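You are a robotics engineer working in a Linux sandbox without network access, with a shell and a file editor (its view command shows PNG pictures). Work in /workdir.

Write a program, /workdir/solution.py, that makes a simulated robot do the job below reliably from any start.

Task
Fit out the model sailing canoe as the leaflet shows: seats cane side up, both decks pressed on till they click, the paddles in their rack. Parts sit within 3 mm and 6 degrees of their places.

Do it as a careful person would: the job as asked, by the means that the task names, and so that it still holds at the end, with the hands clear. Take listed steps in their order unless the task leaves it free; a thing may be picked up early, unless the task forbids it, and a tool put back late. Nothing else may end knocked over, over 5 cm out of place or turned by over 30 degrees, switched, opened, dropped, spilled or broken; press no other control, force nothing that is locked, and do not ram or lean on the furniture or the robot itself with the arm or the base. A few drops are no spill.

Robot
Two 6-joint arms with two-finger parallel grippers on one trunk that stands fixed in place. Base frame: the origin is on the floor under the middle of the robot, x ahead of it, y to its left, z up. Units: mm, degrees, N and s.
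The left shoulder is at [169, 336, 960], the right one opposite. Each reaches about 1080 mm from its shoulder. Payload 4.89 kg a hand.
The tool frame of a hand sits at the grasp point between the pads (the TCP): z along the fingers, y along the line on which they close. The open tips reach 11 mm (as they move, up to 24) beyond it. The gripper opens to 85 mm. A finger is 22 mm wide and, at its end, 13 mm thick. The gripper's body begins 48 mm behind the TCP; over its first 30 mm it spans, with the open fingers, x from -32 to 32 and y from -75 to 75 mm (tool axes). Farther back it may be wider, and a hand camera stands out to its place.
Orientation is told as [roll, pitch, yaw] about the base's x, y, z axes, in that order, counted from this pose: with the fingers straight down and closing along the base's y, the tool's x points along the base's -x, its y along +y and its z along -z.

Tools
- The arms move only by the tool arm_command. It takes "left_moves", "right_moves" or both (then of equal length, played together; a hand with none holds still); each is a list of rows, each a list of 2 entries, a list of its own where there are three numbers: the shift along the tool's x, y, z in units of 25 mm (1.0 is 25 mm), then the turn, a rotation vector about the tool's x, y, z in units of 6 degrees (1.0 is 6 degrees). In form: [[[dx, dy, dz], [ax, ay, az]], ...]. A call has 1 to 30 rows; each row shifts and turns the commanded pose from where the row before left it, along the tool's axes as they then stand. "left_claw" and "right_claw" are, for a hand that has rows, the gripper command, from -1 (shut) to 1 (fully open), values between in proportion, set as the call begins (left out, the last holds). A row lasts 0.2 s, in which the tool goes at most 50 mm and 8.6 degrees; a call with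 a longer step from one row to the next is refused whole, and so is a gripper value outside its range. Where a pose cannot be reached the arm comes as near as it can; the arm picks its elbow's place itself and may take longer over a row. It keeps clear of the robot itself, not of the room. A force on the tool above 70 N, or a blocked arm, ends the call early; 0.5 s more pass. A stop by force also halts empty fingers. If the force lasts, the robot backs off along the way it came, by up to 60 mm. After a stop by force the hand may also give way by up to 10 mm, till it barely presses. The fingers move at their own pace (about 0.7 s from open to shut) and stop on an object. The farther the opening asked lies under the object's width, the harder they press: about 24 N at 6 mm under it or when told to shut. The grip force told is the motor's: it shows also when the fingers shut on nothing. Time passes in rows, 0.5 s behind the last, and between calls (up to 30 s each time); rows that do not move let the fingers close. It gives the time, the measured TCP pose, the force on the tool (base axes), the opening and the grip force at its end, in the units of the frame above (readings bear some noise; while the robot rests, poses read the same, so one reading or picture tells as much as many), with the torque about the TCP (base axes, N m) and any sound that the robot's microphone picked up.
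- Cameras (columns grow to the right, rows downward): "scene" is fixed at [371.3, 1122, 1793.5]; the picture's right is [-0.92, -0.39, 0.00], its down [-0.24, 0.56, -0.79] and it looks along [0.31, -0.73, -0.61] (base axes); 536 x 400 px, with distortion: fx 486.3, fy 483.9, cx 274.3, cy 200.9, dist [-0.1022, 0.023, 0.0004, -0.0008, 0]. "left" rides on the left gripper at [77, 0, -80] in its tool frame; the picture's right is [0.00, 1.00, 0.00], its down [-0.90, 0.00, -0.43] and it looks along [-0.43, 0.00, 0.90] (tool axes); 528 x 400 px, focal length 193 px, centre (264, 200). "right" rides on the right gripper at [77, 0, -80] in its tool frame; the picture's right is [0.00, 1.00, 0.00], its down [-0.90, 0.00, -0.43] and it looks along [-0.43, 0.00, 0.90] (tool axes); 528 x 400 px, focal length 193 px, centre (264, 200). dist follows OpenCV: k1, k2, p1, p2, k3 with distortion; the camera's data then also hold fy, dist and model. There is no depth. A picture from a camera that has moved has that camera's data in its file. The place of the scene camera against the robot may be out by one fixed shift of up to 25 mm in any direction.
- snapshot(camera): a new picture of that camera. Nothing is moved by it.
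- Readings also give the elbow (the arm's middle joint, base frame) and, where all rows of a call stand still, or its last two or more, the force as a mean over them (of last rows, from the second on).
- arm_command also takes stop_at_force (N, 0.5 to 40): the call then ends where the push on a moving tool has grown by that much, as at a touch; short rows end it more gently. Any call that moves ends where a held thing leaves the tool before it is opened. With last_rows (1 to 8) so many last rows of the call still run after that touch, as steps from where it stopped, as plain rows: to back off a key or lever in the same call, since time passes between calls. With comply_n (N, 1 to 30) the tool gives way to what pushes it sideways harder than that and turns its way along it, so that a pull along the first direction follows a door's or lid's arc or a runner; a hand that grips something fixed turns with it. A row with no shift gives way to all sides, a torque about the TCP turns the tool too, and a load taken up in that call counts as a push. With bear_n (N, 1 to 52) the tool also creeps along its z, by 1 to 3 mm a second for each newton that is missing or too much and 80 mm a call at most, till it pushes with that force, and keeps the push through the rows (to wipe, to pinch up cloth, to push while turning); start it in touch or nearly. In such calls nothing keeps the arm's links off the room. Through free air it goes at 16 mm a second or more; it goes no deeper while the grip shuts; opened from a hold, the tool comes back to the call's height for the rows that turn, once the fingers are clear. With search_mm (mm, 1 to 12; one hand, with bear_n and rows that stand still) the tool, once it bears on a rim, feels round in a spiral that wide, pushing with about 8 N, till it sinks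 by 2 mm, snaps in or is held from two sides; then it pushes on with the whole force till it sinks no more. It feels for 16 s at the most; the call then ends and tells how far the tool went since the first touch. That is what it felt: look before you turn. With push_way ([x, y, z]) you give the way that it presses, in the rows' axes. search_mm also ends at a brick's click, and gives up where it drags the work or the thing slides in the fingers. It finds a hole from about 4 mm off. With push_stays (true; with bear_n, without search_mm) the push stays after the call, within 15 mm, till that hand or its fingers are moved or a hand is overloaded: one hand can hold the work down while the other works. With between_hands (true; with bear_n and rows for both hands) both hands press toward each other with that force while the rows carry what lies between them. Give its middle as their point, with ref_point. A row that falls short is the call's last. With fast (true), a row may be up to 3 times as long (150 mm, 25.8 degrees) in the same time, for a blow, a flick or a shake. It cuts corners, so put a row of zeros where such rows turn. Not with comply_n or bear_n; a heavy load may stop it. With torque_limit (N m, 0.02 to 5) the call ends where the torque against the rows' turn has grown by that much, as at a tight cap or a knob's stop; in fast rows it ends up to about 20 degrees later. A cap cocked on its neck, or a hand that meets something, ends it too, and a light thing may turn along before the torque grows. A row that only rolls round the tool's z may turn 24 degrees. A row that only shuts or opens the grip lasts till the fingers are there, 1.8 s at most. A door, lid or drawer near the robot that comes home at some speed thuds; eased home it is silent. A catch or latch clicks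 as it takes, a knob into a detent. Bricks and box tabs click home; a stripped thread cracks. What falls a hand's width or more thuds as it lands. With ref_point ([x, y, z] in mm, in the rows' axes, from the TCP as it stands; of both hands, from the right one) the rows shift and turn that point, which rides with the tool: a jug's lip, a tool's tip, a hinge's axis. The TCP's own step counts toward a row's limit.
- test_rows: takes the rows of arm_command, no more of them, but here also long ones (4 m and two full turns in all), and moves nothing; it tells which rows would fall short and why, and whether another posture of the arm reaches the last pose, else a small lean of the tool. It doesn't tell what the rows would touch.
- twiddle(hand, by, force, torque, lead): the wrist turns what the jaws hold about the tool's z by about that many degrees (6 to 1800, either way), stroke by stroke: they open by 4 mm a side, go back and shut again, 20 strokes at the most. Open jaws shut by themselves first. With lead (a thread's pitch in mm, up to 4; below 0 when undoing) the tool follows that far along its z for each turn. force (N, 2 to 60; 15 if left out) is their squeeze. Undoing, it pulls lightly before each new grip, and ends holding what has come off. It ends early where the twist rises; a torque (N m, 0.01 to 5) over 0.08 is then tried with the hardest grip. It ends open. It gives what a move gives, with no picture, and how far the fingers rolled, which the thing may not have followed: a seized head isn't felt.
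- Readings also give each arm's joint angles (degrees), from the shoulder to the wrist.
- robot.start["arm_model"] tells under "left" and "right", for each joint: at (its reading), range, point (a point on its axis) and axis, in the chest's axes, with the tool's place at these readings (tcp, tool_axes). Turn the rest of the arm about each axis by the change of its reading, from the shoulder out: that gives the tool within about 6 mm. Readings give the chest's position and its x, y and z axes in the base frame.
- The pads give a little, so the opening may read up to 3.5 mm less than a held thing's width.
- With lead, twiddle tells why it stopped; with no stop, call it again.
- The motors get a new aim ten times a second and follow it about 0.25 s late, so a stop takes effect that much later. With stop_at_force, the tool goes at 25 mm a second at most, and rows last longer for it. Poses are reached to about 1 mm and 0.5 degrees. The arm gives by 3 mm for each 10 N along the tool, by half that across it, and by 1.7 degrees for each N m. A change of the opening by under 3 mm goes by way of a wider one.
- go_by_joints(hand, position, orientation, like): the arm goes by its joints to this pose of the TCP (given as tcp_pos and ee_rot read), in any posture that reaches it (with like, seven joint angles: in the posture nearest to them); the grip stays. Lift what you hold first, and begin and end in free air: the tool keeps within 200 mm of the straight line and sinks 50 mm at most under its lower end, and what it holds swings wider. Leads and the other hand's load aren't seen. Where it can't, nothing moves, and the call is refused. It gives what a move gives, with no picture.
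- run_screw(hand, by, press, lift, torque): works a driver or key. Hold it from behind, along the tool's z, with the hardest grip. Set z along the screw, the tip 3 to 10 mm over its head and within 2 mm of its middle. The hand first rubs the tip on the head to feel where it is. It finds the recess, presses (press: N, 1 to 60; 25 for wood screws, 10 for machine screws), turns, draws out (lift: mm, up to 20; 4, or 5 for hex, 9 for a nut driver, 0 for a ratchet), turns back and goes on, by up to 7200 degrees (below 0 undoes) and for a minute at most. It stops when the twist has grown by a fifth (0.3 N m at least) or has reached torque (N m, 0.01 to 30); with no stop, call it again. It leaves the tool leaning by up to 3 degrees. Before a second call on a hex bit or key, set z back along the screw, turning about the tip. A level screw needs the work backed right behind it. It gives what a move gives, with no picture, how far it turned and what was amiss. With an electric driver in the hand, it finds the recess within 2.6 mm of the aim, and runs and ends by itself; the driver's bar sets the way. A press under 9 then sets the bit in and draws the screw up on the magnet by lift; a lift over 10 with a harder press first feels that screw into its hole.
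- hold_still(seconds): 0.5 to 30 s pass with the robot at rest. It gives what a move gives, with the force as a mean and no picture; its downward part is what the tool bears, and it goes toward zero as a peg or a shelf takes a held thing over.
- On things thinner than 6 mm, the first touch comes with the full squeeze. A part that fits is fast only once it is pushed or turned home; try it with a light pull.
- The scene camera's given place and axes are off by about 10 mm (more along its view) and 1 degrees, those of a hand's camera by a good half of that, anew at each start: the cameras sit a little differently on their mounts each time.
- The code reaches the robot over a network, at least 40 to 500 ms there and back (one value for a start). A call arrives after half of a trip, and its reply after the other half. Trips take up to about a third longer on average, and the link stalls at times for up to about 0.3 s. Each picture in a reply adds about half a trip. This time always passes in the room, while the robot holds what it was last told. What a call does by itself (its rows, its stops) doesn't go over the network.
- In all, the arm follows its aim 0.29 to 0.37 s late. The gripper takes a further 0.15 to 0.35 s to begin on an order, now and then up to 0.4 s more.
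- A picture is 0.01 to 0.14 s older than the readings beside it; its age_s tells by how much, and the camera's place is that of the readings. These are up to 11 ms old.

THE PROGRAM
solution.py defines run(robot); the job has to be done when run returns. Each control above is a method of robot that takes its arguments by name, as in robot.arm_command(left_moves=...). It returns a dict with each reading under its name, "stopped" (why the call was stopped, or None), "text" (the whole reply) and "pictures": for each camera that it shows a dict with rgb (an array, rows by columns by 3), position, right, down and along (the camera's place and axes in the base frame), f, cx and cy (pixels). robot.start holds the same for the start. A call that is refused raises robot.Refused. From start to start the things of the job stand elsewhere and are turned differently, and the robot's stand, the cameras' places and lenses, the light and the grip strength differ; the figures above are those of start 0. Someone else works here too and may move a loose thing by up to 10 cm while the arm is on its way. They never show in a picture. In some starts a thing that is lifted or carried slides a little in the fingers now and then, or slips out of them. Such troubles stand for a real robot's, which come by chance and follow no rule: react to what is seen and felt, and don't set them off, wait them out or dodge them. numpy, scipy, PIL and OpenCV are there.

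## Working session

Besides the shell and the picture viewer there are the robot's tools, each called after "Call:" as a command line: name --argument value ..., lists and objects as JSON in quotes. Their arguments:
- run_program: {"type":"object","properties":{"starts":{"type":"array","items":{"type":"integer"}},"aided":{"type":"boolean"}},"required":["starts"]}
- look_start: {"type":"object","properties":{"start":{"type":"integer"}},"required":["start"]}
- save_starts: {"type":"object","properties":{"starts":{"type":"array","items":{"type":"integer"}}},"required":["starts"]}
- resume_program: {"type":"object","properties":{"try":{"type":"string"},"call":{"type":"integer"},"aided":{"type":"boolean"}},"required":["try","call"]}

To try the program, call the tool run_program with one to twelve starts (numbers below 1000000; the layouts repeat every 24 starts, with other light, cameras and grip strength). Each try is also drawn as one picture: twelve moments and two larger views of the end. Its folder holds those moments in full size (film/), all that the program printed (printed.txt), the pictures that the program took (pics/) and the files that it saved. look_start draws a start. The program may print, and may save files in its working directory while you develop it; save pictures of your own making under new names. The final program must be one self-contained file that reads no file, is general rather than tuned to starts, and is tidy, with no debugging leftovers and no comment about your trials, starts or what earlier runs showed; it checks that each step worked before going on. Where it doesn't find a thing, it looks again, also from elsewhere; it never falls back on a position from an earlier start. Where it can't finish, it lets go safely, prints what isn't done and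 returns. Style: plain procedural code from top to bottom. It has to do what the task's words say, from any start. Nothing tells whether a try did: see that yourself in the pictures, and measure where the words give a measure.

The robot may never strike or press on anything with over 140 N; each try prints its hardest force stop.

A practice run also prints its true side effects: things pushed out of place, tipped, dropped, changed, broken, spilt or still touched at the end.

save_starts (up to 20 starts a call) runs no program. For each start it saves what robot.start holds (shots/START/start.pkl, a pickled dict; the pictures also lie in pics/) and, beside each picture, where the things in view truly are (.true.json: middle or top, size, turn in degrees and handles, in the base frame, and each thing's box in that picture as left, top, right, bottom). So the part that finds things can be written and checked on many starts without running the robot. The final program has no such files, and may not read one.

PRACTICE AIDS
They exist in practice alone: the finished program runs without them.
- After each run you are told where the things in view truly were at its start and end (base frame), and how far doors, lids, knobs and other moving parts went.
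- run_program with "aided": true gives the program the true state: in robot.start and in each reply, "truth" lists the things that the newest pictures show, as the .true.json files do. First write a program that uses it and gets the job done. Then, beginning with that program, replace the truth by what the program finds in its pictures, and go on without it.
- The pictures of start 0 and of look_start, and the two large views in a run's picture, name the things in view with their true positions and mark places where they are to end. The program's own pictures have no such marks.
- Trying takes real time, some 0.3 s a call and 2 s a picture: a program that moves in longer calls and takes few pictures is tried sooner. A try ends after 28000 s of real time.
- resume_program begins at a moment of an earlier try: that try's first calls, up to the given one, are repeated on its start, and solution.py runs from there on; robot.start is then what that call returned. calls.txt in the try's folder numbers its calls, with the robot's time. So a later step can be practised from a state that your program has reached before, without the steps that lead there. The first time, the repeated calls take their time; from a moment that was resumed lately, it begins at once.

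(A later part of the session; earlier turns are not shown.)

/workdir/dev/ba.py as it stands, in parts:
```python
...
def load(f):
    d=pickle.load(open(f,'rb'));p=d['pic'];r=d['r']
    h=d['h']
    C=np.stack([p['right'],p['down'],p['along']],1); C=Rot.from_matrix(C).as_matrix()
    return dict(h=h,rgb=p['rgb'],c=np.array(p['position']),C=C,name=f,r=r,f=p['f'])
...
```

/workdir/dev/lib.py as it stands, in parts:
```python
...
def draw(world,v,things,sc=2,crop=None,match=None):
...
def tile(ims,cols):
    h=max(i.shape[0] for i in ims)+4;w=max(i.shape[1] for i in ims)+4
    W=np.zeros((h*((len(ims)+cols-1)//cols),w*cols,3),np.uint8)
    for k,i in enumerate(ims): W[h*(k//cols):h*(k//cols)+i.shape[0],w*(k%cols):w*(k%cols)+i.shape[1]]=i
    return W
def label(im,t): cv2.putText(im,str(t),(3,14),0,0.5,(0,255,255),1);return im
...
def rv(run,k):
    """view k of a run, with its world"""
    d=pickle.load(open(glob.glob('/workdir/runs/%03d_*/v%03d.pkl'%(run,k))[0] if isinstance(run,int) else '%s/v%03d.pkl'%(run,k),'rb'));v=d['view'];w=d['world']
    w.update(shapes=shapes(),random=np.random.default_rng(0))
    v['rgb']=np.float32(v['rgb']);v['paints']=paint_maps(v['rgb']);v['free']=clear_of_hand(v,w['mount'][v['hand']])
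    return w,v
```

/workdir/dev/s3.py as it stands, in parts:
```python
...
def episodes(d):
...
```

```bash
cd /workdir; cat src/f_planning.py src/g_job.py
```

```text
# ---------------------------------------------------------------- choosing grips

HOVER = 32.0
PITCHES = (0, -12, 12, -24, 24, -36, 36, -48, 48)


def handles(world, name):
    """Where a part can be taken: frames that close along y with the hand toward z, each with the part's width,
    the places along x and heights that the finger tips may have, and what it costs to use it."""
    size = np.ptp(world["shapes"][name]["corners"], axis=0)
    if name in PLANKS:
        places, heights = np.linspace(-1, 1, 9) * min(size[0] / 2 - 9, 52), (-1.5, 1.3, 2.6, 4.0)
        found = [(shift(z=-size[2] / 2) @ turn("z", angle), size[1], places, heights, 0) for angle in (0, 180)]
        return found + [(shift(z=-size[2] / 2) @ turn("z", angle), size[0], (-5, 0, 5), heights, 2)
                        for angle in (90, 270) if size[0] < 80]
    if name in DECKS:
        return [(shift(z=10) @ turn("z", angle), 15.7, (0,), (0,), 0.3 * (angle % 90 > 0)) for angle in range(0, 360, 15)]
    if name in PADDLES:
        return [(shift(z=117) @ turn("z", angle), 18 if angle % 180 else 8, (0,), (0, 4), 0) for angle in range(0, 360, 90)]
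    height, width = (171, 8) if name == "mast" else (62.5, 6)
    return [(shift(z=height) @ turn("z", angle), width, (0,), (0,), 0.5 * abs(np.cos(np.radians(angle)))) for angle in range(0, 360, 15)]


def grips_of(world, name, rolls=(0,)):
    """All grips on a part: the tool's poses in the part's frame, and rows of width, opening and cost."""
    poses, rows = [], []
    for frame, width, places, heights, cost in handles(world, name):
        for pitch, roll, play in itertools.product(PITCHES, rolls, (12, 6)):
            opening, tip = min(width + play, 85), finger_tip(width)
            tool = turn("x", roll) @ turn("y", pitch) @ FINGERS_DOWN
            anchor = moved(tool, (11 * np.clip(-pitch / 45, -1, 1), 0, tip))
            bottom = moved(tool, box((-11, 11), (-opening / 2 - 7, opening / 2 + 7), (tip, tip)))[:, 2].min()
            higher_tip = (opening / 2 + 7 + width / 2) * np.sin(np.radians(abs(roll)))
            for place, height in itertools.product(places, [height for height in heights if height + higher_tip < 6.5]):
                poses.append(frame @ shift(place - anchor[0], -anchor[1], height - bottom) @ tool)
                rows.append((width, opening, cost + (pitch / 36) ** 2 + abs(roll) / 4 + abs(place) / 25
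                             + max(height, 0) ** 2 / 8 + (play < 12) - 0.2 * (height < 0)))
    return np.array(poses), np.array(rows)


def crowding(pose, width, opening, scene):
    """What it costs that the hand comes near the obstacles, at a grip and on the way down to it."""
    room = 8.0
    for where, gap in ((pose, opening), (pose, width), (rising(pose, HOVER / 2), opening), (rising(pose, HOVER), opening)):
        room = hand_room(where, gap, scene, room=room)
        if room < 0.9:
            return np.inf
    return 4 / room - 0.5


def rising(poses, rise):
    """Tool poses moved upward, but so that the pads stay in their planes."""
    closing = poses[..., :3, 1]
    way = (0, 0, 1) - closing * closing[..., 2:]
    result = poses.copy()
    result[..., :3, 3] += rise * way / way[..., 2:]
    return result


def choose_grip(world, name, start, goals, depth, rolls=(0,)):
    """The best way to take a part from start to one of the goals, where it sinks in by depth; None if there is none."""
    grips, rows = grips_of(world, name, rolls)
    coarse, points = obstacles(world, [name]), obstacles(world, [name], "cloud")[0].T
    itself = obstacles_of(moved(start, world["shapes"][name]["cloud"]))
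    picks, options = start @ grips, []

    @functools.lru_cache(maxsize=None)
    def scene_at(x, y):
        return obstacles_of(points[np.hypot(points[:, 0] - x, points[:, 1] - y) < 100 + 1.5 * (points[:, 2] - world["table"])])

    @functools.lru_cache(maxsize=None)
    def cost_at_start(index):
        width, opening, _ = rows[index]
        if hand_room(picks[index], opening, itself, room=1.0) < 0.9:
            return np.inf
        return crowding(picks[index], width, opening, scene_at(*start[:2, 3]))

    def further_cost(choice):
        hand, index, goal = choice
        width, opening, _ = rows[index]
        if cost_at_start(index) == np.inf:
            return np.inf
        poses = np.array([picks[index], goal @ grips[index]])
        if arm_room(world, hand, np.vstack([poses, rising(poses, HOVER)]), coarse).min() < 8:
            return np.inf
        return cost_at_start(index) + crowding(poses[1], width, min(width + 8, opening), scene_at(*goal[:2, 3]))

    def over_table(poses):
        heights = np.zeros(len(poses))
        for width, opening in np.unique(rows[:, :2], axis=0):
            same = (rows[:, :2] == (width, opening)).all(1)
            heights[same] = np.minimum(lowest(poses[same], width), lowest(poses[same], opening))
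        return heights - world["table"]

    for hand in SIDES:
        taking = rows[:, 2] + (strain(world, hand, picks) + strain(world, hand, rising(picks, HOVER))) / 2
        taking[over_table(picks) < 0.7] = np.inf
        for goal in goals if np.isfinite(taking).any() else []:
            places = goal @ grips
            costs = (taking + (strain(world, hand, places) + strain(world, hand, shift(z=depth + 25) @ places)) / 2
                     + np.maximum(1 - over_table(places), 0) / 3)
            options += [(costs[index], (hand, index, goal)) for index in np.flatnonzero(np.isfinite(costs))]
    choice, cost = cheapest(options, further_cost)
    return choice and {"hand": choice[0], "grip": grips[choice[1]], "width": rows[choice[1], 0],
                       "opening": rows[choice[1], 1], "goal": choice[2], "cost": cost}


def plan_fitting(world, name, start):
    return choose_grip(world, name, start, goals_of(world, name), PLACES[name][2])


def free_spots(world, name):
    """Poses in which a flat part would lie on the table beside the hull with room all round, the handiest first."""
    shape, hull = world["shapes"][name], world["poses"]["hull"]
    x, y, yaw = np.array(list(itertools.product(range(0, 281, 20), range(-340, 341, 20), range(0, 360, 30)))).T
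    spots = poses_of(np.c_[x, y, 0 * x, 0 * x, 0 * x, yaw]) @ FINGERS_DOWN
    spots[:, :3, 3] += (*hull[:2, 3], world["table"] - shape["corners"][:, 2].min())
    outlines = thinned(shape["cloud"][:, :2], 14) @ spots[:, :2, :2].transpose(0, 2, 1) + spots[:, None, :2, 3]
    rooms = cKDTree(obstacles(world, [name])[0][:2].T).query(outlines, distance_upper_bound=50)[0].min(1).clip(1, 50)
    costs = np.where(rooms > 25, np.abs(x - 150) / 100 + np.abs(y) / 150 + 60 / rooms, np.inf)
    return list(best_distinct(spots, -costs, 36, 70, 20))


def plan_shifting(world, name):
    """A way to lay a flat part on a free spot from which it can be fitted; None if there is none."""
    spots = free_spots(world, name) if name not in IN_BLOCK else []
    for rolls in ((0,), (-4, 4, -8, 8)):
        left = spots
        while left:
            plan = choose_grip(world, name, world["poses"][name], left[:12], 0, rolls)
            if plan and plan_fitting(world, name, plan["goal"]):
                return plan
            left = [spot for spot in left if spot is not plan["goal"]] if plan else left[12:]
    return None


def lying_on(world, name):
    """The loose part that lies on this one, or None."""
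    corners = world["shapes"][name]["corners"]
    low, high = corners.min(0), corners.max(0)
    for other in PLANKS + DECKS:
        if other in world["poses"] and other not in (name, *world["fitted"]):
            points = moved(inverse(world["poses"][name]) @ world["poses"][other], world["shapes"][other]["cloud"])
            if ((points > (low[0] + 2, low[1] + 2, high[2])) & (points < high + (-2, -2, 8))).all(1).any():
                return other
    return None


# ---------------------------------------------------------------- moving parts

SLIGHTLY = np.array([1, 1, 0.4, 0.5, 0.5, 1.5])
JUST_TAKEN = np.array([1.0, 0.5, 0.5, 0.7, 1.0, 0.7])
CARRIED = np.array([0.3, 0.2, 0.2, 0.15, 0.25, 0.2])
ALONG_PADS = np.array([1, 0, 1, 0, 1, 0])
SLID = np.array([4, 0.3, 4, 0.4, 7, 0.6])


def still_held(world):
    """Whether the fingers still close on the part; if not, it is no longer known where it is."""
    held = world["held"]
    if held and gap_of(world, held["hand"]) < held["width"] - 2.5:
        world["poses"].pop(held["name"], None)
        world["held"] = None
    return world["held"] is not None


def measure_grip(world, spread):
    """Looks how the held part sits in the fingers. Returns the picture."""
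    held = world["held"]
    view, name = look(world, held["hand"]), held["name"]
    pads, evidence = view["tool"] @ shift(z=finger_tip(view["gap"]) - 5), evidence_for(world, name, [view])
    found = refined(world, name, world["poses"][name], [view], evidence, spread, pads)
    seeds = scattered(world, np.tile(world["poses"][name], (400, 1, 1)), SLID, pads)
    slid = search(world, name, seeds, [view], evidence, SLID / 2, pads, keep=(5, 3))
    world["poses"][name] = slid[0] if merit(slid) > merit(found) + 0.2 else found[0]
    held["pose"] = inverse(view["tool"]) @ world["poses"][name]
    return view


def let_go(world):
    """Opens the fingers a little and lifts them off the part."""
    held, world["held"] = world["held"], None
    tool = tool_of(world, held["hand"])
    world["poses"][held["name"]] = tool @ held["pose"]
    command(world, held["hand"], [STILL] * 4, min(held["width"] + 8, held["opening"]))
    glide(world, held["hand"], rising(tool, HOVER), 4)


def take(world, name, plan, views):
    """Grips a part as planned and lifts it. Returns whether it is held."""
    hand = plan["hand"]
    if not travel(world, hand, rising(world["poses"][name] @ plan["grip"], HOVER), plan["opening"]):
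        return False
    view = look(world, hand)
    if merit(refined(world, name, world["poses"][name], [view], evidence_for(world, name, [view]), SLIGHTLY)) < 0.55:
        return False
    pose = world["poses"][name] = fit_edges(world, name, world["poses"][name], [*views, view], SLIGHTLY, reaches=(3, 2, 2))[0]
    target = pose @ plan["grip"]
    target[2, 3] += max(0, world["table"] + 1 - lowest(target[None], plan["width"])[0])
    glide(world, hand, rising(target, HOVER - 8))
    if not glide(world, hand, target, 3, stop_at_force=4):
        glide(world, hand, rising(target, HOVER))
        return False
    left_over = difference(inverse(tool_of(world, hand)) @ target, np.eye(4)) * ALONG_PADS
    command(world, hand, [STILL] * 4, 0)
    world["held"] = {"name": name, "hand": hand, "pose": nudged(np.eye(4), left_over) @ inverse(target) @ pose,
                     "width": plan["width"], "opening": plan["opening"], "from": pose}
    world["put in"].discard(name)
    if abs(gap_of(world, hand) - plan["width"]) > 2.5 or not glide(world, hand, rising(target, HOVER), 4, stop_at_force=10):
        if still_held(world):
            let_go(world)
        else:
            glide(world, hand, rising(target, HOVER), gap=plan["opening"])
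        return False
    measure_grip(world, JUST_TAKEN)
    return still_held(world)


def set_down(world, goal):
    """Lowers the held part to a pose on the table, or as near to it as the fingers allow, and lets go."""
    held = world["held"]
    target = goal @ inverse(held["pose"])
    target[2, 3] += max(0, world["table"] + 1 - lowest(target[None], held["width"], load_of(world, held["hand"]))[0])
    travel(world, held["hand"], rising(target, HOVER))
    if still_held(world):
        glide(world, held["hand"], target, 2.5, stop_at_force=3)
    if still_held(world):
        let_go(world)


def aim(world, place):
    """Looks at the held part and at what it goes on. Returns the tool's pose with the part in its place, or None."""
    view, support = measure_grip(world, CARRIED), PLACES[world["held"]["name"]][0]
    seen, met = fit_edges(world, support, world["poses"][support], [view], [0.4, 0.4, 0.15, 0.03, 0.03, 0.1], reaches=(3, 2, 2))
    return seen @ place @ inverse(world["held"]["pose"]) if met > 0.25 else None


def press_home(world, seat):
    """Lowers the held part till it bears, and feels for its place if it stays up. Returns whether it went home."""
    hand, name = world["held"]["hand"], world["held"]["name"]
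    rows = int(12 + PLACES[name][2] / 2.5)
    for force, count, options in ((3, rows, {}), (5, 5, {"search_mm": 2}), (12 if name in DECKS else 4, rows, {})):
        clicked = bear_down(world, hand, force, count, **options)
        if not still_held(world):
            return False
        if clicked if name in DECKS else tool_of(world, hand)[2, 3] < seat[2, 3] + 1.3:
            return True
    return False


def insert(world, goal):
    """Carries the held part to its place and sets it in. Returns whether it went home."""
    held = world["held"]
    hand, (support, _, depth) = held["hand"], PLACES[held["name"]]
    place = inverse(world["poses"][support]) @ goal
    for _ in range(3):
        seat = world["poses"][support] @ place @ inverse(held["pose"])
        if not travel(world, hand, shift(z=depth + 22) @ seat) or not still_held(world):
            break
        for height in (depth + 4, depth + 2.5):
            seat = aim(world, place)
            if seat is None or not glide(world, hand, shift(z=height) @ seat, stop_at_force=4) or not still_held(world):
                break
        else:
            settle(world, hand, shift(z=height) @ seat, held["pose"][:3, 3])
            if press_home(world, seat):
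                world["put in"].add(held["name"])
                let_go(world)
                return True
        if not still_held(world):
            break
        if seat is None:
            survey(world)
        else:
            glide(world, hand, shift(z=depth + 22) @ seat, 3, stop_at_force=10)
    if still_held(world):
        set_down(world, held["from"])
    return False


# ---------------------------------------------------------------- the job

def fit_part(world, name):
    """Brings a part to its place, by way of a free spot if it can't be gripped well where it lies."""
    for _ in range(8):
        views = locate(world, name)
        if not views:
            break
        if in_place(world, name, world["poses"][name]):
            world["fitted"].append(name)
            return True
        part = lying_on(world, name) or name
        plan = plan_fitting(world, name, world["poses"][name]) if part == name else None
        if plan:
            if take(world, name, plan, views):
                insert(world, plan["goal"])
            continue
        views = views if part == name else locate(world, part)
        plan = views and plan_shifting(world, part)
        if plan and take(world, part, plan, views):
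            set_down(world, plan["goal"])
    return False


def check_canoe(world):
    """Looks the canoe over; a part that no longer seems to be in its place doesn't count as fitted."""
    views = close_views(world, "hull")
    for name in list(world["fitted"]):
        pose, met, _ = find_seated(world, name, views)
        if met < 0.3 or not in_place(world, name, pose):
            world["fitted"].remove(name)


def run(robot):
    world = {"robot": robot, "reading": robot.start, "chest": np.array(robot.start["chest position"]), "table": TABLE_HEIGHT,
             "random": np.random.default_rng(0), "shapes": build_shapes(), "mount": {hand: np.eye(4) for hand in SIDES},
             "poses": {}, "held": None, "put in": set(), "fitted": []}
    world["commanded"] = {hand: tool_of(world, hand) for hand in SIDES}
    survey(world)
    if "hull" in world["poses"] and all(fit_part(world, name) for name in PLACES):
        check_canoe(world)
        all(name in world["fitted"] or fit_part(world, name) for name in PLACES)
    for hand in SIDES:
        travel(world, hand, parking(hand))
    missing = [name for name in PLACES if name not in world["fitted"]]
    print("Not fitted: " + ", ".join(missing) if missing else "The canoe is fitted out.")
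```

```bash
cd /workdir; cat dev/wrap.py dev/lg.sh dev/lib.py; ls dev runs; cat dev/s4.py dev/s3.py
```

```text
# ================= development only
import pickle as _pk, time as _time
np.set_printoptions(precision=1, suppress=True, linewidth=200)
_D = {"n": 0, "t0": _time.time(), "w": None, "truth": None}
_F = open("log.txt", "w")
def _log(*a):
    w = _D["w"]
    print("[%4.0f %4.0f p%d]" % (w["reading"]["time"] if w else 0, _time.time() - _D["t0"], _D["n"]), *a, file=_F, flush=True)
def _wrap(name, after):
    f = globals()[name]
    def g(world, *a, **k):
        _D["w"] = world
        before = {"poses": dict(world["poses"]), "held": world["held"] and dict(world["held"])}
        r = f(world, *a, **k)
        after(world, r, before, *a, **k)
        return r
    globals()[name] = g
def _look(w, v, b, hand):
    v["id"] = _D["n"]
    _pk.dump({"view": {k: (np.uint8(x) if k == "rgb" else x) for k, x in v.items() if k not in ("paints", "free")},
              "world": {k: x for k, x in w.items() if k not in ("robot", "shapes", "reading", "random")}}, open("v%03d.pkl" % _D["n"], "wb"))
    _D["n"] += 1
_wrap("look", _look)
def _cmd(w, r, b, hand, rows, gap=None, **k):
    R = w["reading"]
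    extra = [l for l in R["text"].split("\n") if l and not l.startswith(("left_", "right_", "chest", "time", "left joints", "right joints"))]
    if extra: _log("   !", hand, [x for x in k if x != "push_way"], extra, "gap", R[hand + "_finger_gap"], R[hand + "_tcp_pos"])
_wrap("command", _cmd)
_wrap("find_near", lambda w, r, b, n, p, v: _log("near", n, r[0][:3, 3], "hd %.0f tilt %.0f" % (heading(r[0]), np.degrees(np.arccos(min(1, r[0][2, 2])))), "moved %.1f/%.1f" % apart(r[0], p), "met %.2f col %.2f" % r[1:], [x.get("id") for x in v][:4]))
_wrap("find_hull", lambda w, r, b, v: _log("hull", r, r and (w["poses"]["hull"][:3, 3], round(heading(w["poses"]["hull"]), 2)), [difference(m, np.eye(4)) for m in w["mount"].values()]))
_wrap("survey", lambda w, r, b: _log("survey: missing", [n for n in w["shapes"] if n not in w["poses"]]))
_wrap("travel", lambda w, r, b, h, t, g=None: r or _log("** travel failed", h, t[:3, 3], tool_of(w, h)[:3, 3]))
_wrap("find_seated", lambda w, r, b, n, v: _log("seated", n, min((difference(r[0], g) for g in goals_of(w, n)), key=lambda d: abs(d[5])), "met %.2f col %.2f" % r[1:], [x.get("id") for x in v]))
def _plan(w, r, b, n, *a):
    _log("plan", n, r and (r["hand"], "cost %.1f w %.0f open %.0f" % (r["cost"], r["width"], r["opening"]), state_of(w, r["hand"], w["poses"][n] @ r["grip"]), "to", state_of(w, r["hand"], r["goal"] @ r["grip"])))
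_wrap("plan_fitting", _plan); _wrap("plan_shifting", _plan)
_wrap("take", lambda w, r, b, n, p, v: _log("take" if r else "** take failed", n, "gap", gap_of(w, p["hand"])))
def _grip(w, v, b, spread):
    n = w["held"]["name"]; p = w["poses"][n]
    _, met, col = refined(w, n, p, [v], evidence_for(w, n, [v]), CARRIED / 5)
    _log("   grip", n, "change", difference(w["held"]["pose"], b["held"]["pose"]), "met %.2f col %.2f" % (met, col), "gap", v["gap"])
_wrap("measure_grip", _grip)
def _aim(w, r, b, place):
    s = PLACES[w["held"]["name"]][0]
    _D["seat"] = r
    _log("   aim", None if r is None else difference(r, w["poses"][s] @ place @ inverse(w["held"]["pose"])))
_wrap("aim", _aim)
_wrap("bear_down", lambda w, r, b, h, f, n, **k: _log("   bear", f, k, "off", difference(tool_of(w, h), _D["seat"]), "F", w["reading"].get(h + "_mean force") or w["reading"][h + "_ft_force"], "click" * r))
_wrap("insert", lambda w, r, b, g: _log("insert" if r else "** insert failed"))
def _inp(w, r, b, n, p):
    if n in w["put in"] and not r: _log("** not in place", n, min((difference(p, g) for g in goals_of(w, n)), key=lambda d: abs(d[5])))
_wrap("in_place", _inp)
_wrap("fit_part", lambda w, r, b, n: _log("=====" if r else "** FAILED", n, __import__("resource").getrusage(0).ru_maxrss // 1024, "MB"))
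#!/bin/sh
# lg.sh run start from to : log lines between robot times, without survey detail
awk -v a=${3:-0} -v b=${4:-99999} '{t=$0; sub(/^\[ */,"",t); t=t+0; if (t>=a && t<=b) print}' /workdir/runs/$(printf %03d $1)_start$2/log.txt | grep -v 'near.*\[[0-9]*, [0-9]*, [0-9]*, [0-9]*\]$' | sed -E 's/^\[ *([0-9]+) +[0-9]+ /\1 /; s/  +/ /g; s/array//g; s/np.float64//g' | cut -c1-${W:-230}
import glob,pickle,sys,time,os
for _f in sorted(glob.glob('/workdir/src/[a-y]_*.py')): exec(compile(open(_f).read(),_f,'exec'))
np.set_printoptions(precision=2,suppress=True,linewidth=200)
def rpyT(p,r):
    T=np.eye(4);T[:3,:3]=Rotation.from_euler('xyz',r,degrees=True).as_matrix()@np.diag([-1.,1,-1]);T[:3,3]=p;return T
def loadv(f,world=None):
    d=pickle.load(open(f,'rb'));p=d['pic'];r=d['r'];h=d['h']
    told=np.eye(4);told[:3,:3]=Rotation.from_matrix(np.stack([p['right'],p['down'],p['along']],1)).as_matrix();told[:3,3]=p['position']
    v=dict(hand=h,rgb=np.float32(p['rgb']),told=told,tool=rpyT(r[h+'_tcp_pos'],r[h+'_ee_rot']),gap=r[h+'_finger_gap'],f=p['f'],centre=np.array([p['cx']-.5,p['cy']-.5]),name=f,truth=d.get('truth'))
    v['paints']=paint_maps(v['rgb']);v['free']=clear_of_hand(v,world['mount'][h] if world else np.eye(4))
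    return v
def draw(world,v,things,sc=2,crop=None,match=None):
    im=cv2.resize(np.uint8(v['rgb'])[...,::-1],None,fx=sc,fy=sc,interpolation=cv2.INTER_CUBIC)
    im=np.ascontiguousarray(im);allp=[]
    for n,T in things.items():
        e,o=visible_edges(world,v,n,T)
        px=project(world,v,moved(T,e[:,:3]))[0];allp.append(project(world,v,moved(T,world['shapes'][n]['corners']))[0])
        for (x,y),oo in zip((px+.5)*sc-.5,o): cv2.circle(im,(int(x*16),int(y*16)),10 if sc>2 else 4,(255,0,255) if oo else (255,255,0),-1,cv2.LINE_AA,4)
    if crop:
        c=(np.vstack(allp).min(0)+np.vstack(allp).max(0))/2 if isinstance(crop,int) else crop[1:]
        r=crop if isinstance(crop,int) else crop[0]
        im=cv2.getRectSubPix(im,(int(r*sc),int(r*sc)),(float(round(c[0]*sc)+.5),float(round(c[1]*sc)+.5)))
    return im
def tile(ims,cols):
    h=max(i.shape[0] for i in ims)+4;w=max(i.shape[1] for i in ims)+4
    W=np.zeros((h*((len(ims)+cols-1)//cols),w*cols,3),np.uint8)
    for k,i in enumerate(ims): W[h*(k//cols):h*(k//cols)+i.shape[0],w*(k%cols):w*(k%cols)+i.shape[1]]=i
    return W
def label(im,t): cv2.putText(im,str(t),(3,14),0,0.5,(0,255,255),1);return im
def truth(s): return pickle.load(open('/workdir/data/%d/truth.pk'%s,'rb'))
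def edge_report(recs,shape,groups=None):
    """recs: (edges, outline, offset, weight, lever in the model's frame). Prints how each edge should move."""
    e,o,off,w,lv=[np.concatenate([r[i] for r in recs]) for i in range(5)]
    ids=e[:,14].astype(int) if groups is None else groups(e)
    for k in np.unique(ids):
      for oo in (True,False):
        m=(ids==k)&(w>0.06)&(o==oo)
        if m.sum()<25: continue
        d=np.zeros(3)
        for sc in (1,.7,.5,.5):
            W=w[m]/(1+((off[m]-lv[m]@d)/sc)**2);A=lv[m].T*W
            d=np.linalg.solve(A@lv[m]+np.eye(3)*W.sum()*0.003,A@off[m])
        r=off[m]-lv[m]@d
        print(k,'out' if oo else 'cre','at',e[m,:3].mean(0).round(1),'n',m.sum(),'frac %.2f'%(m.sum()/((ids==k)&(o==oo)).sum()),'move',d,'bias %.2f mad %.2f w %.2f'%(np.median(off[m]),np.median(np.abs(r)),w[m].mean()))
TN={'short seat':'short seat','long seat':'long seat','yoke':'carrying yoke','mast thwart':'mast thwart','floor board':'floor board','bow deck':'bow deck','stern deck':'stern deck','rest':'parts rest','block':'parts block','leaflet':'canoe leaflet','hull':'canoe hull'}
def true_poses(s):
    T=truth(s);P={}
    for n,k in TN.items():
        if k not in T: continue
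        t=T[k];c=t['centre'];y=t['yaw']
        if n=='hull': P[n]=shift(c[0]-24,c[1],740)
        elif n in('rest','block'): P[n]=shift(c[0],c[1],740)@turn('z',y)
        elif n=='leaflet': P[n]=shift(c[0],c[1],740)@turn('z',y+90)
        elif 'deck' in n: P[n]=shift(c[0],c[1],c[2]-12)@turn('z',y+180*('stern' in n))@shift(-2)
        elif n=='floor board': P[n]=shift(*c)@turn('z',y)
        else: P[n]=shift(*c)@turn('z',y+90)
    if 'block' in P:
        for n,T_ in IN_BLOCK.items(): P[n]=P['block']@T_
    return P
_SH=None
def shapes():
    global _SH
    if _SH is None:
        key=hash_src=open('/workdir/src/a_geometry.py').read()+open('/workdir/src/b_models.py').read()
        try:
            k,_SH=pickle.load(open('/tmp/shapes.pkl','rb'));assert k==key
        except Exception:
            _SH=build_shapes();pickle.dump((key,_SH),open('/tmp/shapes.pkl','wb'))
    return _SH
def calworld(s):
    T,m=pickle.load(open('/workdir/dev/cal.pkl','rb'))[s]
    return dict(shapes=shapes(),poses={'hull':T},mount=m,random=np.random.default_rng(0),table=T[2,3],held=None,fitted=[],**{'put in':set()})
def views(s,w,pat='s??'): return [loadv(f,w) for f in sorted(glob.glob('/workdir/data/%d/%s.pkl'%(s,pat)))]
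def symdiff(n,A,B):
    c=[np.eye(4)]
    if n in PLANKS or n in('rest','block') or 'paddle' in n: c.append(turn('z',180))
    return min((apart(A@k,B) for k in c),key=lambda a:a[1])
def rv(run,k):
    """view k of a run, with its world"""
    d=pickle.load(open(glob.glob('/workdir/runs/%03d_*/v%03d.pkl'%(run,k))[0] if isinstance(run,int) else '%s/v%03d.pkl'%(run,k),'rb'));v=d['view'];w=d['world']
    w.update(shapes=shapes(),random=np.random.default_rng(0))
    v['rgb']=np.float32(v['rgb']);v['paints']=paint_maps(v['rgb']);v['free']=clear_of_hand(v,w['mount'][v['hand']])
    return w,v
dev:
E4.pkl
ba.py
c1.py
c2.py
c3.py
c4.py
c5.py
c6.py
cal.pkl
collector.py
d_survey_old.py
f1.py
f2.py
f3.py
f4.py
f5.py
f6.py
h1.py
h2.py
h3.py
h4.py
lg.sh
lib.py
mont.py
motion.py
ortho.py
ov.py
p1.py
p2.py
p2prof.py
p3.py
poses.pkl
proto.py
proto2.py
s1.py
s2.py
s3.py
s4.py
t.py
t1.py
t2.py
t3.py
t4.py
top.py
wrap.py
x_settle.py

runs:
002_start1
004_start4
005_start4
006_start4
007_start4
008_start4
009_start4
010_start4
011_start4
012_start4
013_start0
013_start1
013_start10
013_start11
013_start2
013_start3
013_start4
013_start5
013_start6
013_start7
013_start8
013_start9
014_start12
014_start13
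014_start14
014_start15
014_start16
014_start17
014_start18
014_start19
014_start20
014_start21
014_start22
014_start23
015_start4
016_start4
016_start5
017_start4
017_start5
018_start4
018_start5
019_start25
019_start28
019_start29
019_start31
019_start32
019_start33
019_start34
019_start35
from lib import *
from s3 import episodes
def hp(v):
    g=np.log(v['rgb'].mean(2)+8);return cv2.GaussianBlur(g,(0,0),.7)-cv2.GaussianBlur(g,(0,0),2.5)
def align(a,b,mask):
    best=[]
    ys,xs=np.nonzero(mask);P=np.c_[xs,ys].astype(np.float32);ref=a[ys,xs]
    sh=np.array([(x,y) for x in np.arange(-2,2.01,.2) for y in np.arange(-4,4.01,.2)],np.float32)
    c=[np.corrcoef(ref,sample(b,P+s))[0,1] for s in sh];return '(%.1f,%.1f|%.2f)'%(*sh[np.argmax(c)],max(c))
for d in sorted(glob.glob('/workdir/runs/%03d_start*'%int(sys.argv[1])))[1:]:
    print(d[-8:])
    for ks in episodes(d):
        w0,v0=rv(d,ks[0]);H=w0['held'];n=H['name']
        if 'seat' not in n and 'floor' not in n: continue
        T=v0['tool']@H['pose'];L,W,_=np.ptp(w0['shapes'][n]['corners'],axis=0)/2
        m=np.zeros((400,528),np.uint8);cv2.fillConvexPoly(m,project(w0,v0,moved(T,prism(rectangle(-L+5,L-5,-W+3,W-3),[4])))[0].round().astype(np.int32),1)
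        m&=v0['free']>0
        g=np.zeros_like(m);g[290:390,150:380]=1;g&=cv2.erode(np.uint8(v0['rgb'].max(2)<70),np.ones((5,5)));
        o=[]
        for k in ks[1:3]:
            w,v=rv(d,k);o+=['part',align(hp(v0),hp(v),m),'hand',align(hp(v0),hp(v),g)]
        print('  ',n[:9],ks[0],*o)
from lib import *
def episodes(d):
    E=[];last=None
    for f in sorted(glob.glob(d+'/v*.pkl')):
        D=pickle.load(open(f,'rb'));H=D['world']['held'];k=int(f[-7:-4])
        if not H: last=None;continue
        key=(H['name'],H['from'].tobytes())
        if key!=last: E.append([])
        E[-1].append(k);last=key
    return E
if __name__=='__main__':
  for d in sorted(glob.glob('/workdir/runs/%03d_start*'%int(sys.argv[1]))):
    print(d[-8:])
    for ks in episodes(d):
        w0,v=rv(d,ks[0]);H=w0['held'];n=H['name'];o=[];G=H['pose']
        for i,k in enumerate(ks):
            w,v=rv(d,k);w['poses'][n]=v['tool']@G;pads=v['tool']@shift(z=finger_tip(v['gap'])-5)
            m0=fit_edges(w,n,v['tool']@G,[v],CARRIED/30,pads,(2,))[1]
            p,m=fit_edges(w,n,v['tool']@G,[v],JUST_TAKEN,pads,(4,3,2,2))
            dd=difference(inverse(v['tool'])@p,G)
            if i==0: G=inverse(v['tool'])@p
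            o.append('%.2f>%.2f(%.1f,%.1f,%.1f)'%(m0,m,dd[0],dd[2],dd[4]))
        print('  ',n[:9],ks[0],*o[:5])
```

```bash
cd /workdir; ls runs/019_start28 | head -20; ls runs/019_start28 | wc -l; W=200 dev/lg.sh 019 28 | head -90; df -h . | tail -1
```

```text
calls.txt
film
film.png
log.txt
pics
printed.txt
solution.py
v000.pkl
v001.pkl
v002.pkl
v003.pkl
v004.pkl
v005.pkl
v006.pkl
v007.pkl
v008.pkl
v009.pkl
v010.pkl
v011.pkl
v012.pkl
98
/dev/vda        252G  3.1G   79G   4% /dev/lg.sh: line 3: printf: 019: invalid octal number
awk: fatal: cannot open file `/workdir/runs/001_start28/log.txt' for reading: No such file or directory
```

```bash
cd /workdir; W=200 dev/lg.sh 19 28 | head -130
```

```text
83 p16] hull True (([697.5, 10.1, 740.6]), (-0.11)) [([ 0.4, 2.4, 10. , 0.6, 0.3, 0.4]), ([ 3. , -1.2, -7.7, -0.1, 0.1, -0.2])]
83 p16] survey: missing []
123 p18] near floor board [911.3 36.9 744.9] hd 87 tilt 0 moved 0.7/0.2 met 0.87 col 0.86 [16, 17]
123 p18] plan floor board ('left', 'cost 3.5 w 26 open 38', ([911.6, 41.3, 769.1, -24.2, 1.6, 86.7]), 'to', ([697.9, 14.5, 808.8, -24. , 0.3, 89.9]))
139 p20] grip floor board change [ 0.2 0.1 -0.1 -0. -0. 0. ] met 0.80 col 0.70 gap 26.0
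139 p20] take floor board gap 26.0
144 p21] grip floor board change [-0.1 -0.1 -0. 0. -0. -0.1] met 0.82 col 0.59 gap 26.0
144 p21] aim [ 0.2 0.3 -0. 0. -0. -0. ]
146 p22] grip floor board change [-0.2 0.3 0. -0. -0.1 0.1] met 0.83 col 0.59 gap 26.0
146 p22] aim [ 0.1 0.1 0. -0. -0. -0. ]
160 p22] bear 3 {} off [-0.4 -0.2 -0.4 -0.1 -0.2 0.3] F [-0.03, -0.12, 1.05] 
165 p22] insert
173 p24] seated floor board [-0.1 0. -0.2 0.2 -0. 0.4] met 0.79 col 0.59 [22, 23]
173 p24] ===== floor board 233 MB
183 p26] near short seat [830. 384. 744.3] hd -168 tilt 1 moved 0.5/1.0 met 0.82 col 0.85 [24, 25]
183 p26] plan short seat ('left', 'cost 0.2 w 26 open 38', ([830.2, 383.9, 765.3, 0.3, 0.5, 12.1]), 'to', ([698.3, 122.2, 834.6, -0. , 0.3, -0.1]))
199 p28] grip short seat change [-0.2 -0.4 0.2 0.1 0.2 -0.2] met 0.72 col 0.29 gap 26.0
199 p28] take short seat gap 26.0
204 p29] grip short seat change [-0.3 -0.8 10.9 0.3 14.3 2.1] met 0.57 col 0.45 gap 26.0
204 p29] aim [-0. -0.3 -0. -0. -0. 0. ]
207 p30] grip short seat change [17.6 -0.4 0.8 0.4 46.1 -0.1] met 0.54 col 0.77 gap 26.0
207 p30] aim [ 0.4 -0.3 0.1 -0. 0. 0. ]
216 p30] bear 3 {} off [ 0.2 0. -8.4 0.4 -0.1 0.1] F [0.02, 0.01, -0.08] 
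221 p30] insert
233 p32] seated short seat [-0. -0.2 -0.8 0. 1. 0.1] met 0.56 col -0.13 [30, 31]
233 p32] near short seat [705.2 134.4 803.9] hd -155 tilt 44 moved 14.0/50.9 met 0.79 col 0.42 [30, 31]
233 p32] ** not in place short seat [ 7.1 12.3 -9.7 10. -43.8 24.3]
233 p32] plan short seat ('left', 'cost 5.8 w 26 open 32', ([703.3, 133.4, 836.3, 8.9, -18.3, 25.6]), 'to', ([719.3, 122.1, 838.2, 0. , 24.3, -0.1]))
251 p34] grip short seat change [ 0.3 0.4 0.4 -0.1 -0.2 0.2] met 0.68 col 0.22 gap 26.2
251 p34] take short seat gap 26.2
256 p35] grip short seat change [ 0.6 0.1 0.1 -0. 0.1 0. ] met 0.63 col 0.76 gap 26.2
256 p35] aim [-0.2 -0.2 -0. 0. -0. -0. ]
258 p36] grip short seat change [-0.2 -0. -0.1 0. -0. -0. ] met 0.79 col 0.70 gap 26.2
258 p36] aim [-0. -0.2 0.1 0. -0. 0. ]
264 p36] bear 3 {} off [ 0.4 0.1 0.3 -0.1 0. 0.1] F [-0.14, 0.03, 1.62] 
268 p36] insert
275 p38] seated short seat [ 0. -0.4 -0.3 -0. -0.9 0.1] met 0.76 col 0.75 [36, 37]
275 p38] ===== short seat 233 MB
286 p40] near yoke [929.7 274.4 760.8] hd -167 tilt 0 moved 0.8/0.4 met 0.76 col 0.80 [38, 39]
286 p40] plan yoke ('left', 'cost -0.0 w 14 open 26', ([929.8, 274.4, 779.5, -0.2, 0.3, 12.8]), 'to', ([698. , 10.2, 832.3, -0. , 0.3, -0.1]))
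301 p42] grip yoke change [-0.3 0.3 0.2 0. 0.6 0. ] met 0.80 col 0.82 gap 14.2
301 p42] take yoke gap 14.2
307 p43] grip yoke change [-2. -0.8 7.7 -0.5 -6.7 -0.7] met 0.70 col 0.71 gap 14.2
307 p43] aim [ 0.4 -0. -0.2 -0. -0. -0. ]
309 p44] grip yoke change [-0. 0.1 0. -0. 0. 0.1] met 0.65 col 0.63 gap 14.2
309 p44] aim [ 0.3 0.2 -0.3 -0. -0. -0. ]
322 p44] bear 3 {} off [-0.3 -0.1 -1.4 0.2 -0.2 0. ] F [-0.28, 0.18, 1.6] 
327 p44] insert
333 p46] seated yoke [ 0. 0.6 2.6 -0. -0.2 -0.1] met 0.53 col 0.49 [44, 45]
333 p46] ** not in place yoke [ 0. 0.6 2.6 -0. -0.2 -0.1]
333 p46] near yoke [699.6 10.9 815.6] hd 180 tilt 0 moved 4.1/0.5 met 0.57 col 0.52 [44, 45]
333 p46] ** not in place yoke [ 1.6 0.7 2. -0.2 0.1 -0.1]
333 p46] plan yoke ('left', 'cost -0.2 w 14 open 26', ([699.7, 10.9, 834.3, -0.3, 0.4, -0.2]), 'to', ([698. , 10.2, 832.3, -0. , 0.3, -0.1]))
348 p48] grip yoke change [ 0.4 -0. 0. 0. 0.1 -0.1] met 0.62 col 0.65 gap 14.1
348 p48] take yoke gap 14.1
350 p49] grip yoke change [-0. 0.1 0. 0. 0. -0. ] met 0.59 col 0.64 gap 14.1
350 p49] aim [ 0.4 0.1 -0.3 -0. -0. -0. ]
352 p50] grip yoke change [ 5.6 -0.6 5.1 0.1 -8.8 -0.6] met 0.68 col 0.72 gap 14.1
352 p50] aim [ 0.3 -0.1 -0.3 -0. -0. 0. ]
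355 p50] ! left ['stop_at_force'] ["stopped in row 5 (left hand): the force on the tool changed by as much as was asked; the commanded pose now lies on the row's line, as far along as the tool got"] g
359 p51] grip yoke change [-6.4 0.1 2.2 0.2 4. 0.1] met 0.75 col 0.70 gap 14.1
359 p51] aim [ 0.3 -0.2 -0.2 -0. -0. -0. ]
361 p52] grip yoke change [ 0.1 0.1 0. -0. 0. 0. ] met 0.68 col 0.66 gap 14.1
361 p52] aim [ 0.5 0.2 -0.1 0. -0. 0. ]
367 p52] bear 3 {} off [ 0.7 -0.3 -2.9 0. -0.1 -0. ] F [-0.28, -0.07, 1.46] 
371 p52] insert
378 p54] seated yoke [ 0. 0.3 3. -0. 0.1 -0.4] met 0.52 col 0.51 [52, 53]
378 p54] ** not in place yoke [ 0. 0.3 3. -0. 0.1 -0.4]
378 p54] near yoke [702. 10.4 816.2] hd 180 tilt 1 moved 6.2/0.7 met 0.56 col 0.57 [52, 53]
378 p54] ** not in place yoke [ 4. 0.2 2.6 -0.6 -0.3 -0.1]
378 p54] plan yoke ('left', 'cost -0.2 w 14 open 26', ([702. , 10.6, 834.9, -0.6, 0. , -0.2]), 'to', ([698. , 10.2, 832.3, -0. , 0.3, -0.1]))
392 p56] grip yoke change [ 0.5 0.3 0.1 0.1 0. -0.4] met 0.67 col 0.70 gap 14.0
392 p56] take yoke gap 14.0
394 p57] grip yoke change [ 0.1 -0.1 0. -0. -0. -0.1] met 0.62 col 0.62 gap 14.0
394 p57] aim [ 0.3 0.1 -0.2 -0. -0. -0. ]
397 p58] grip yoke change [ 0.1 -0. 0. 0. -0. -0. ] met 0.58 col 0.60 gap 14.0
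397 p58] aim [ 0.4 0.1 -0.3 -0. -0. -0. ]
410 p58] bear 3 {} off [-0.2 -0.1 2.4 -0. 0.1 -0.1] F [-0.15, 0.1, 2.13] 
419 p58] ! left ['bear_n', 'search_mm'] ['the left tool went since the first touch: [-4.4, 0.8, -7.5]', 'stopped in row 5 (left hand): it sank and bears again, or is held from two sides; the commanded
419 p58] bear 5 {'search_mm': 2} off [-4.5 0.9 -5. -0.1 0.3 3.2] F [-0.79, 0.58, 4.27] 
424 p58] insert
430 p60] seated yoke [ 0. 1. 1.3 -0. -2.1 0.5] met 0.44 col -0.03 [58, 59]
430 p60] near yoke [681.9 10.9 803.2] hd -175 tilt 40 moved 12.9/39.4 met 0.44 col 0.42 [58, 59]
461 p68] hull True (([697.5, 10.1, 740.6]), (-0.11)) [([ 0.4, 2.4, 10. , 0.6, 0.3, 0.4]), ([ 3. , -1.2, -7.7, -0.1, 0.1, -0.2])]
518 p76] hull True (([697.5, 10.1, 740.6]), (-0.11)) [([ 0.4, 2.4, 10. , 0.6, 0.3, 0.4]), ([ 3. , -1.2, -7.7, -0.1, 0.1, -0.2])]
518 p76] survey: missing []
555 p79] seated yoke [ 0. -0.1 0.7 0. -0.2 0.3] met 0.37 col -0.17 [76, 77, 78]
555 p79] near yoke [ 751.5 -135.8 743.1] hd -0 tilt 9 moved 1.9/0.7 met 0.78 col -0.07 [76, 77, 78]
590 p87] hull True (([697.5, 10.1, 740.6]), (-0.11)) [([ 0.4, 2.4, 10. , 0.6, 0.3, 0.4]), ([ 3. , -1.2, -7.7, -0.1, 0.1, -0.2])]
590 p87] survey: missing []
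646 p91] seated yoke [-0. 0.1 -0.4 0. 1. 0.1] met 0.37 col 0.04 [87, 88, 89, 90]
646 p91] ** FAILED yoke 233 MB
```

View /workdir/runs/019_start28/film.png

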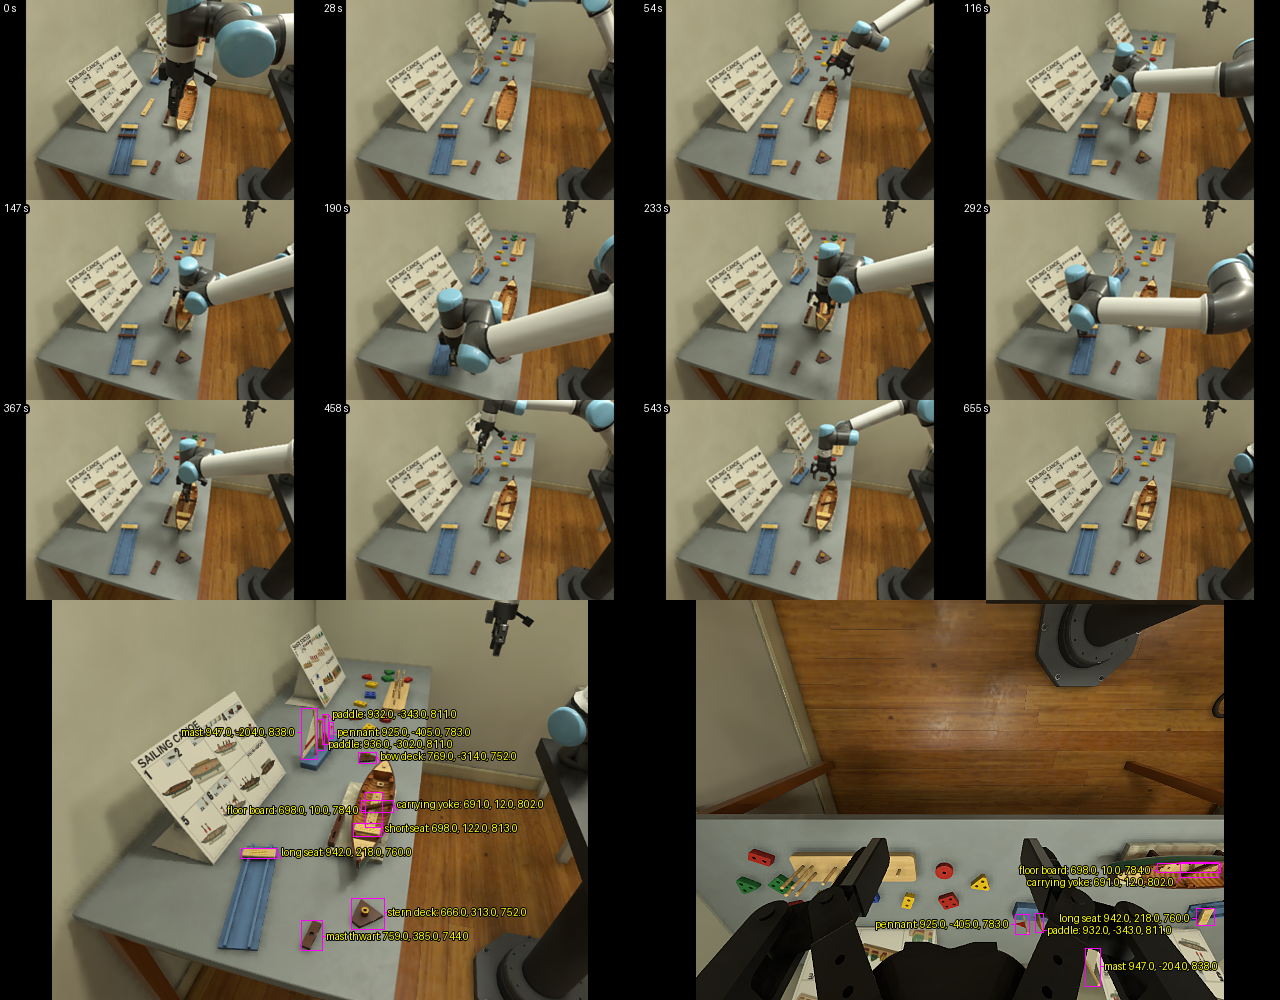

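```bash
cd /workdir/dev; sed -i 's/printf %03d \$1/printf %03d ${1#0}/' lg.sh; cat s2.py; export OMP_NUM_THREADS=1 OPENBLAS_NUM_THREADS=1; cat > s5.py <<'E'
from lib import *
from s3 import episodes
import collections
C=collections.defaultdict(list)
for d in sorted(glob.glob('/workdir/runs/019_start*')):
    for ks in episodes(d):
        H=pickle.load(open(d+'/v%03d.pkl'%ks[0],'rb'))['world']['held']
        C[H['name']].append((d[-2:],ks[0],len(ks)))
for k,v in C.items(): print(k,v)
E
python3 s5.py
```

```text
from lib import *
# s2.py run start k0 k1.. [/ start k0 ..]: in-hand pictures with the grip as first measured
ims=[];run=int(sys.argv[1]);cols=0
for grp in ' '.join(sys.argv[2:]).split('/'):
    s,*ks=map(int,grp.split());d='/workdir/runs/%03d_start%d'%(run,s);cols=max(cols,len(ks))
    w0,_=rv(d,ks[0]);H=w0['held'];n=H['name']
    for k in ks:
        w,v=rv(d,k);w['poses'].pop(n,None)
        ims.append(label(draw(w,v,{n:v['tool']@H['pose']},2,(210,264,185)),'%d %d %s'%(s,k,n)))
cv2.imwrite('/tmp/a.png',tile(ims,cols))
floor board [('25', 19, 3), ('28', 19, 3), ('29', 19, 3), ('31', 19, 3), ('33', 19, 3), ('34', 19, 3), ('35', 19, 3)]
short seat [('25', 27, 3), ('28', 27, 3), ('28', 33, 3), ('29', 27, 5), ('29', 35, 3), ('29', 41, 3), ('31', 27, 1), ('31', 31, 3), ('33', 27, 3), ('34', 38, 3), ('35', 27, 5), ('35', 35, 5)]
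yoke [('25', 35, 3), ('28', 41, 3), ('28', 47, 5), ('28', 55, 3), ('29', 49, 3), ('31', 45, 3), ('33', 35, 3), ('34', 46, 3)]
long seat [('25', 43, 3), ('29', 57, 3), ('31', 41, 1), ('31', 53, 7), ('31', 63, 3), ('33', 43, 3), ('34', 54, 3), ('34', 60, 4), ('34', 67, 3), ('34', 73, 3)]
mast thwart [('25', 51, 3), ('25', 57, 3), ('31', 71, 3), ('33', 51, 3)]
bow deck [('25', 65, 13), ('25', 92, 5), ('25', 111, 7), ('25', 132, 3), ('31', 79, 3), ('33', 59, 3)]
stern deck [('25', 140, 3), ('31', 87, 3), ('33', 67, 3)]
aft paddle [('25', 159, 3), ('33', 75, 3)]
fore paddle [('33', 94, 3)]
mast [('33', 102, 3), ('33', 108, 1), ('33', 112, 1), ('33', 116, 1), ('33', 120, 1), ('33', 124, 1), ('33', 128, 1), ('33', 132, 1)]
```

```bash
cd /workdir/dev; export OMP_NUM_THREADS=1 OPENBLAS_NUM_THREADS=1; cat > s6.py <<'E'
from lib import *
ims=[]
for s,k in [(33,35),(33,37),(33,51),(33,53),(33,59),(33,61),(33,67),(33,69),(33,75),(33,77),(33,102),(33,104)]:
    w,v=rv('/workdir/runs/019_start%d'%s,k)
    ims.append(label(draw(w,v,{},2,(190,264,190)),'%d %d %s'%(s,k,w['held']['name'])))
cv2.imwrite('/tmp/a.png',tile(ims,4))
E
python3 s6.py
```

```text
(no output)
```

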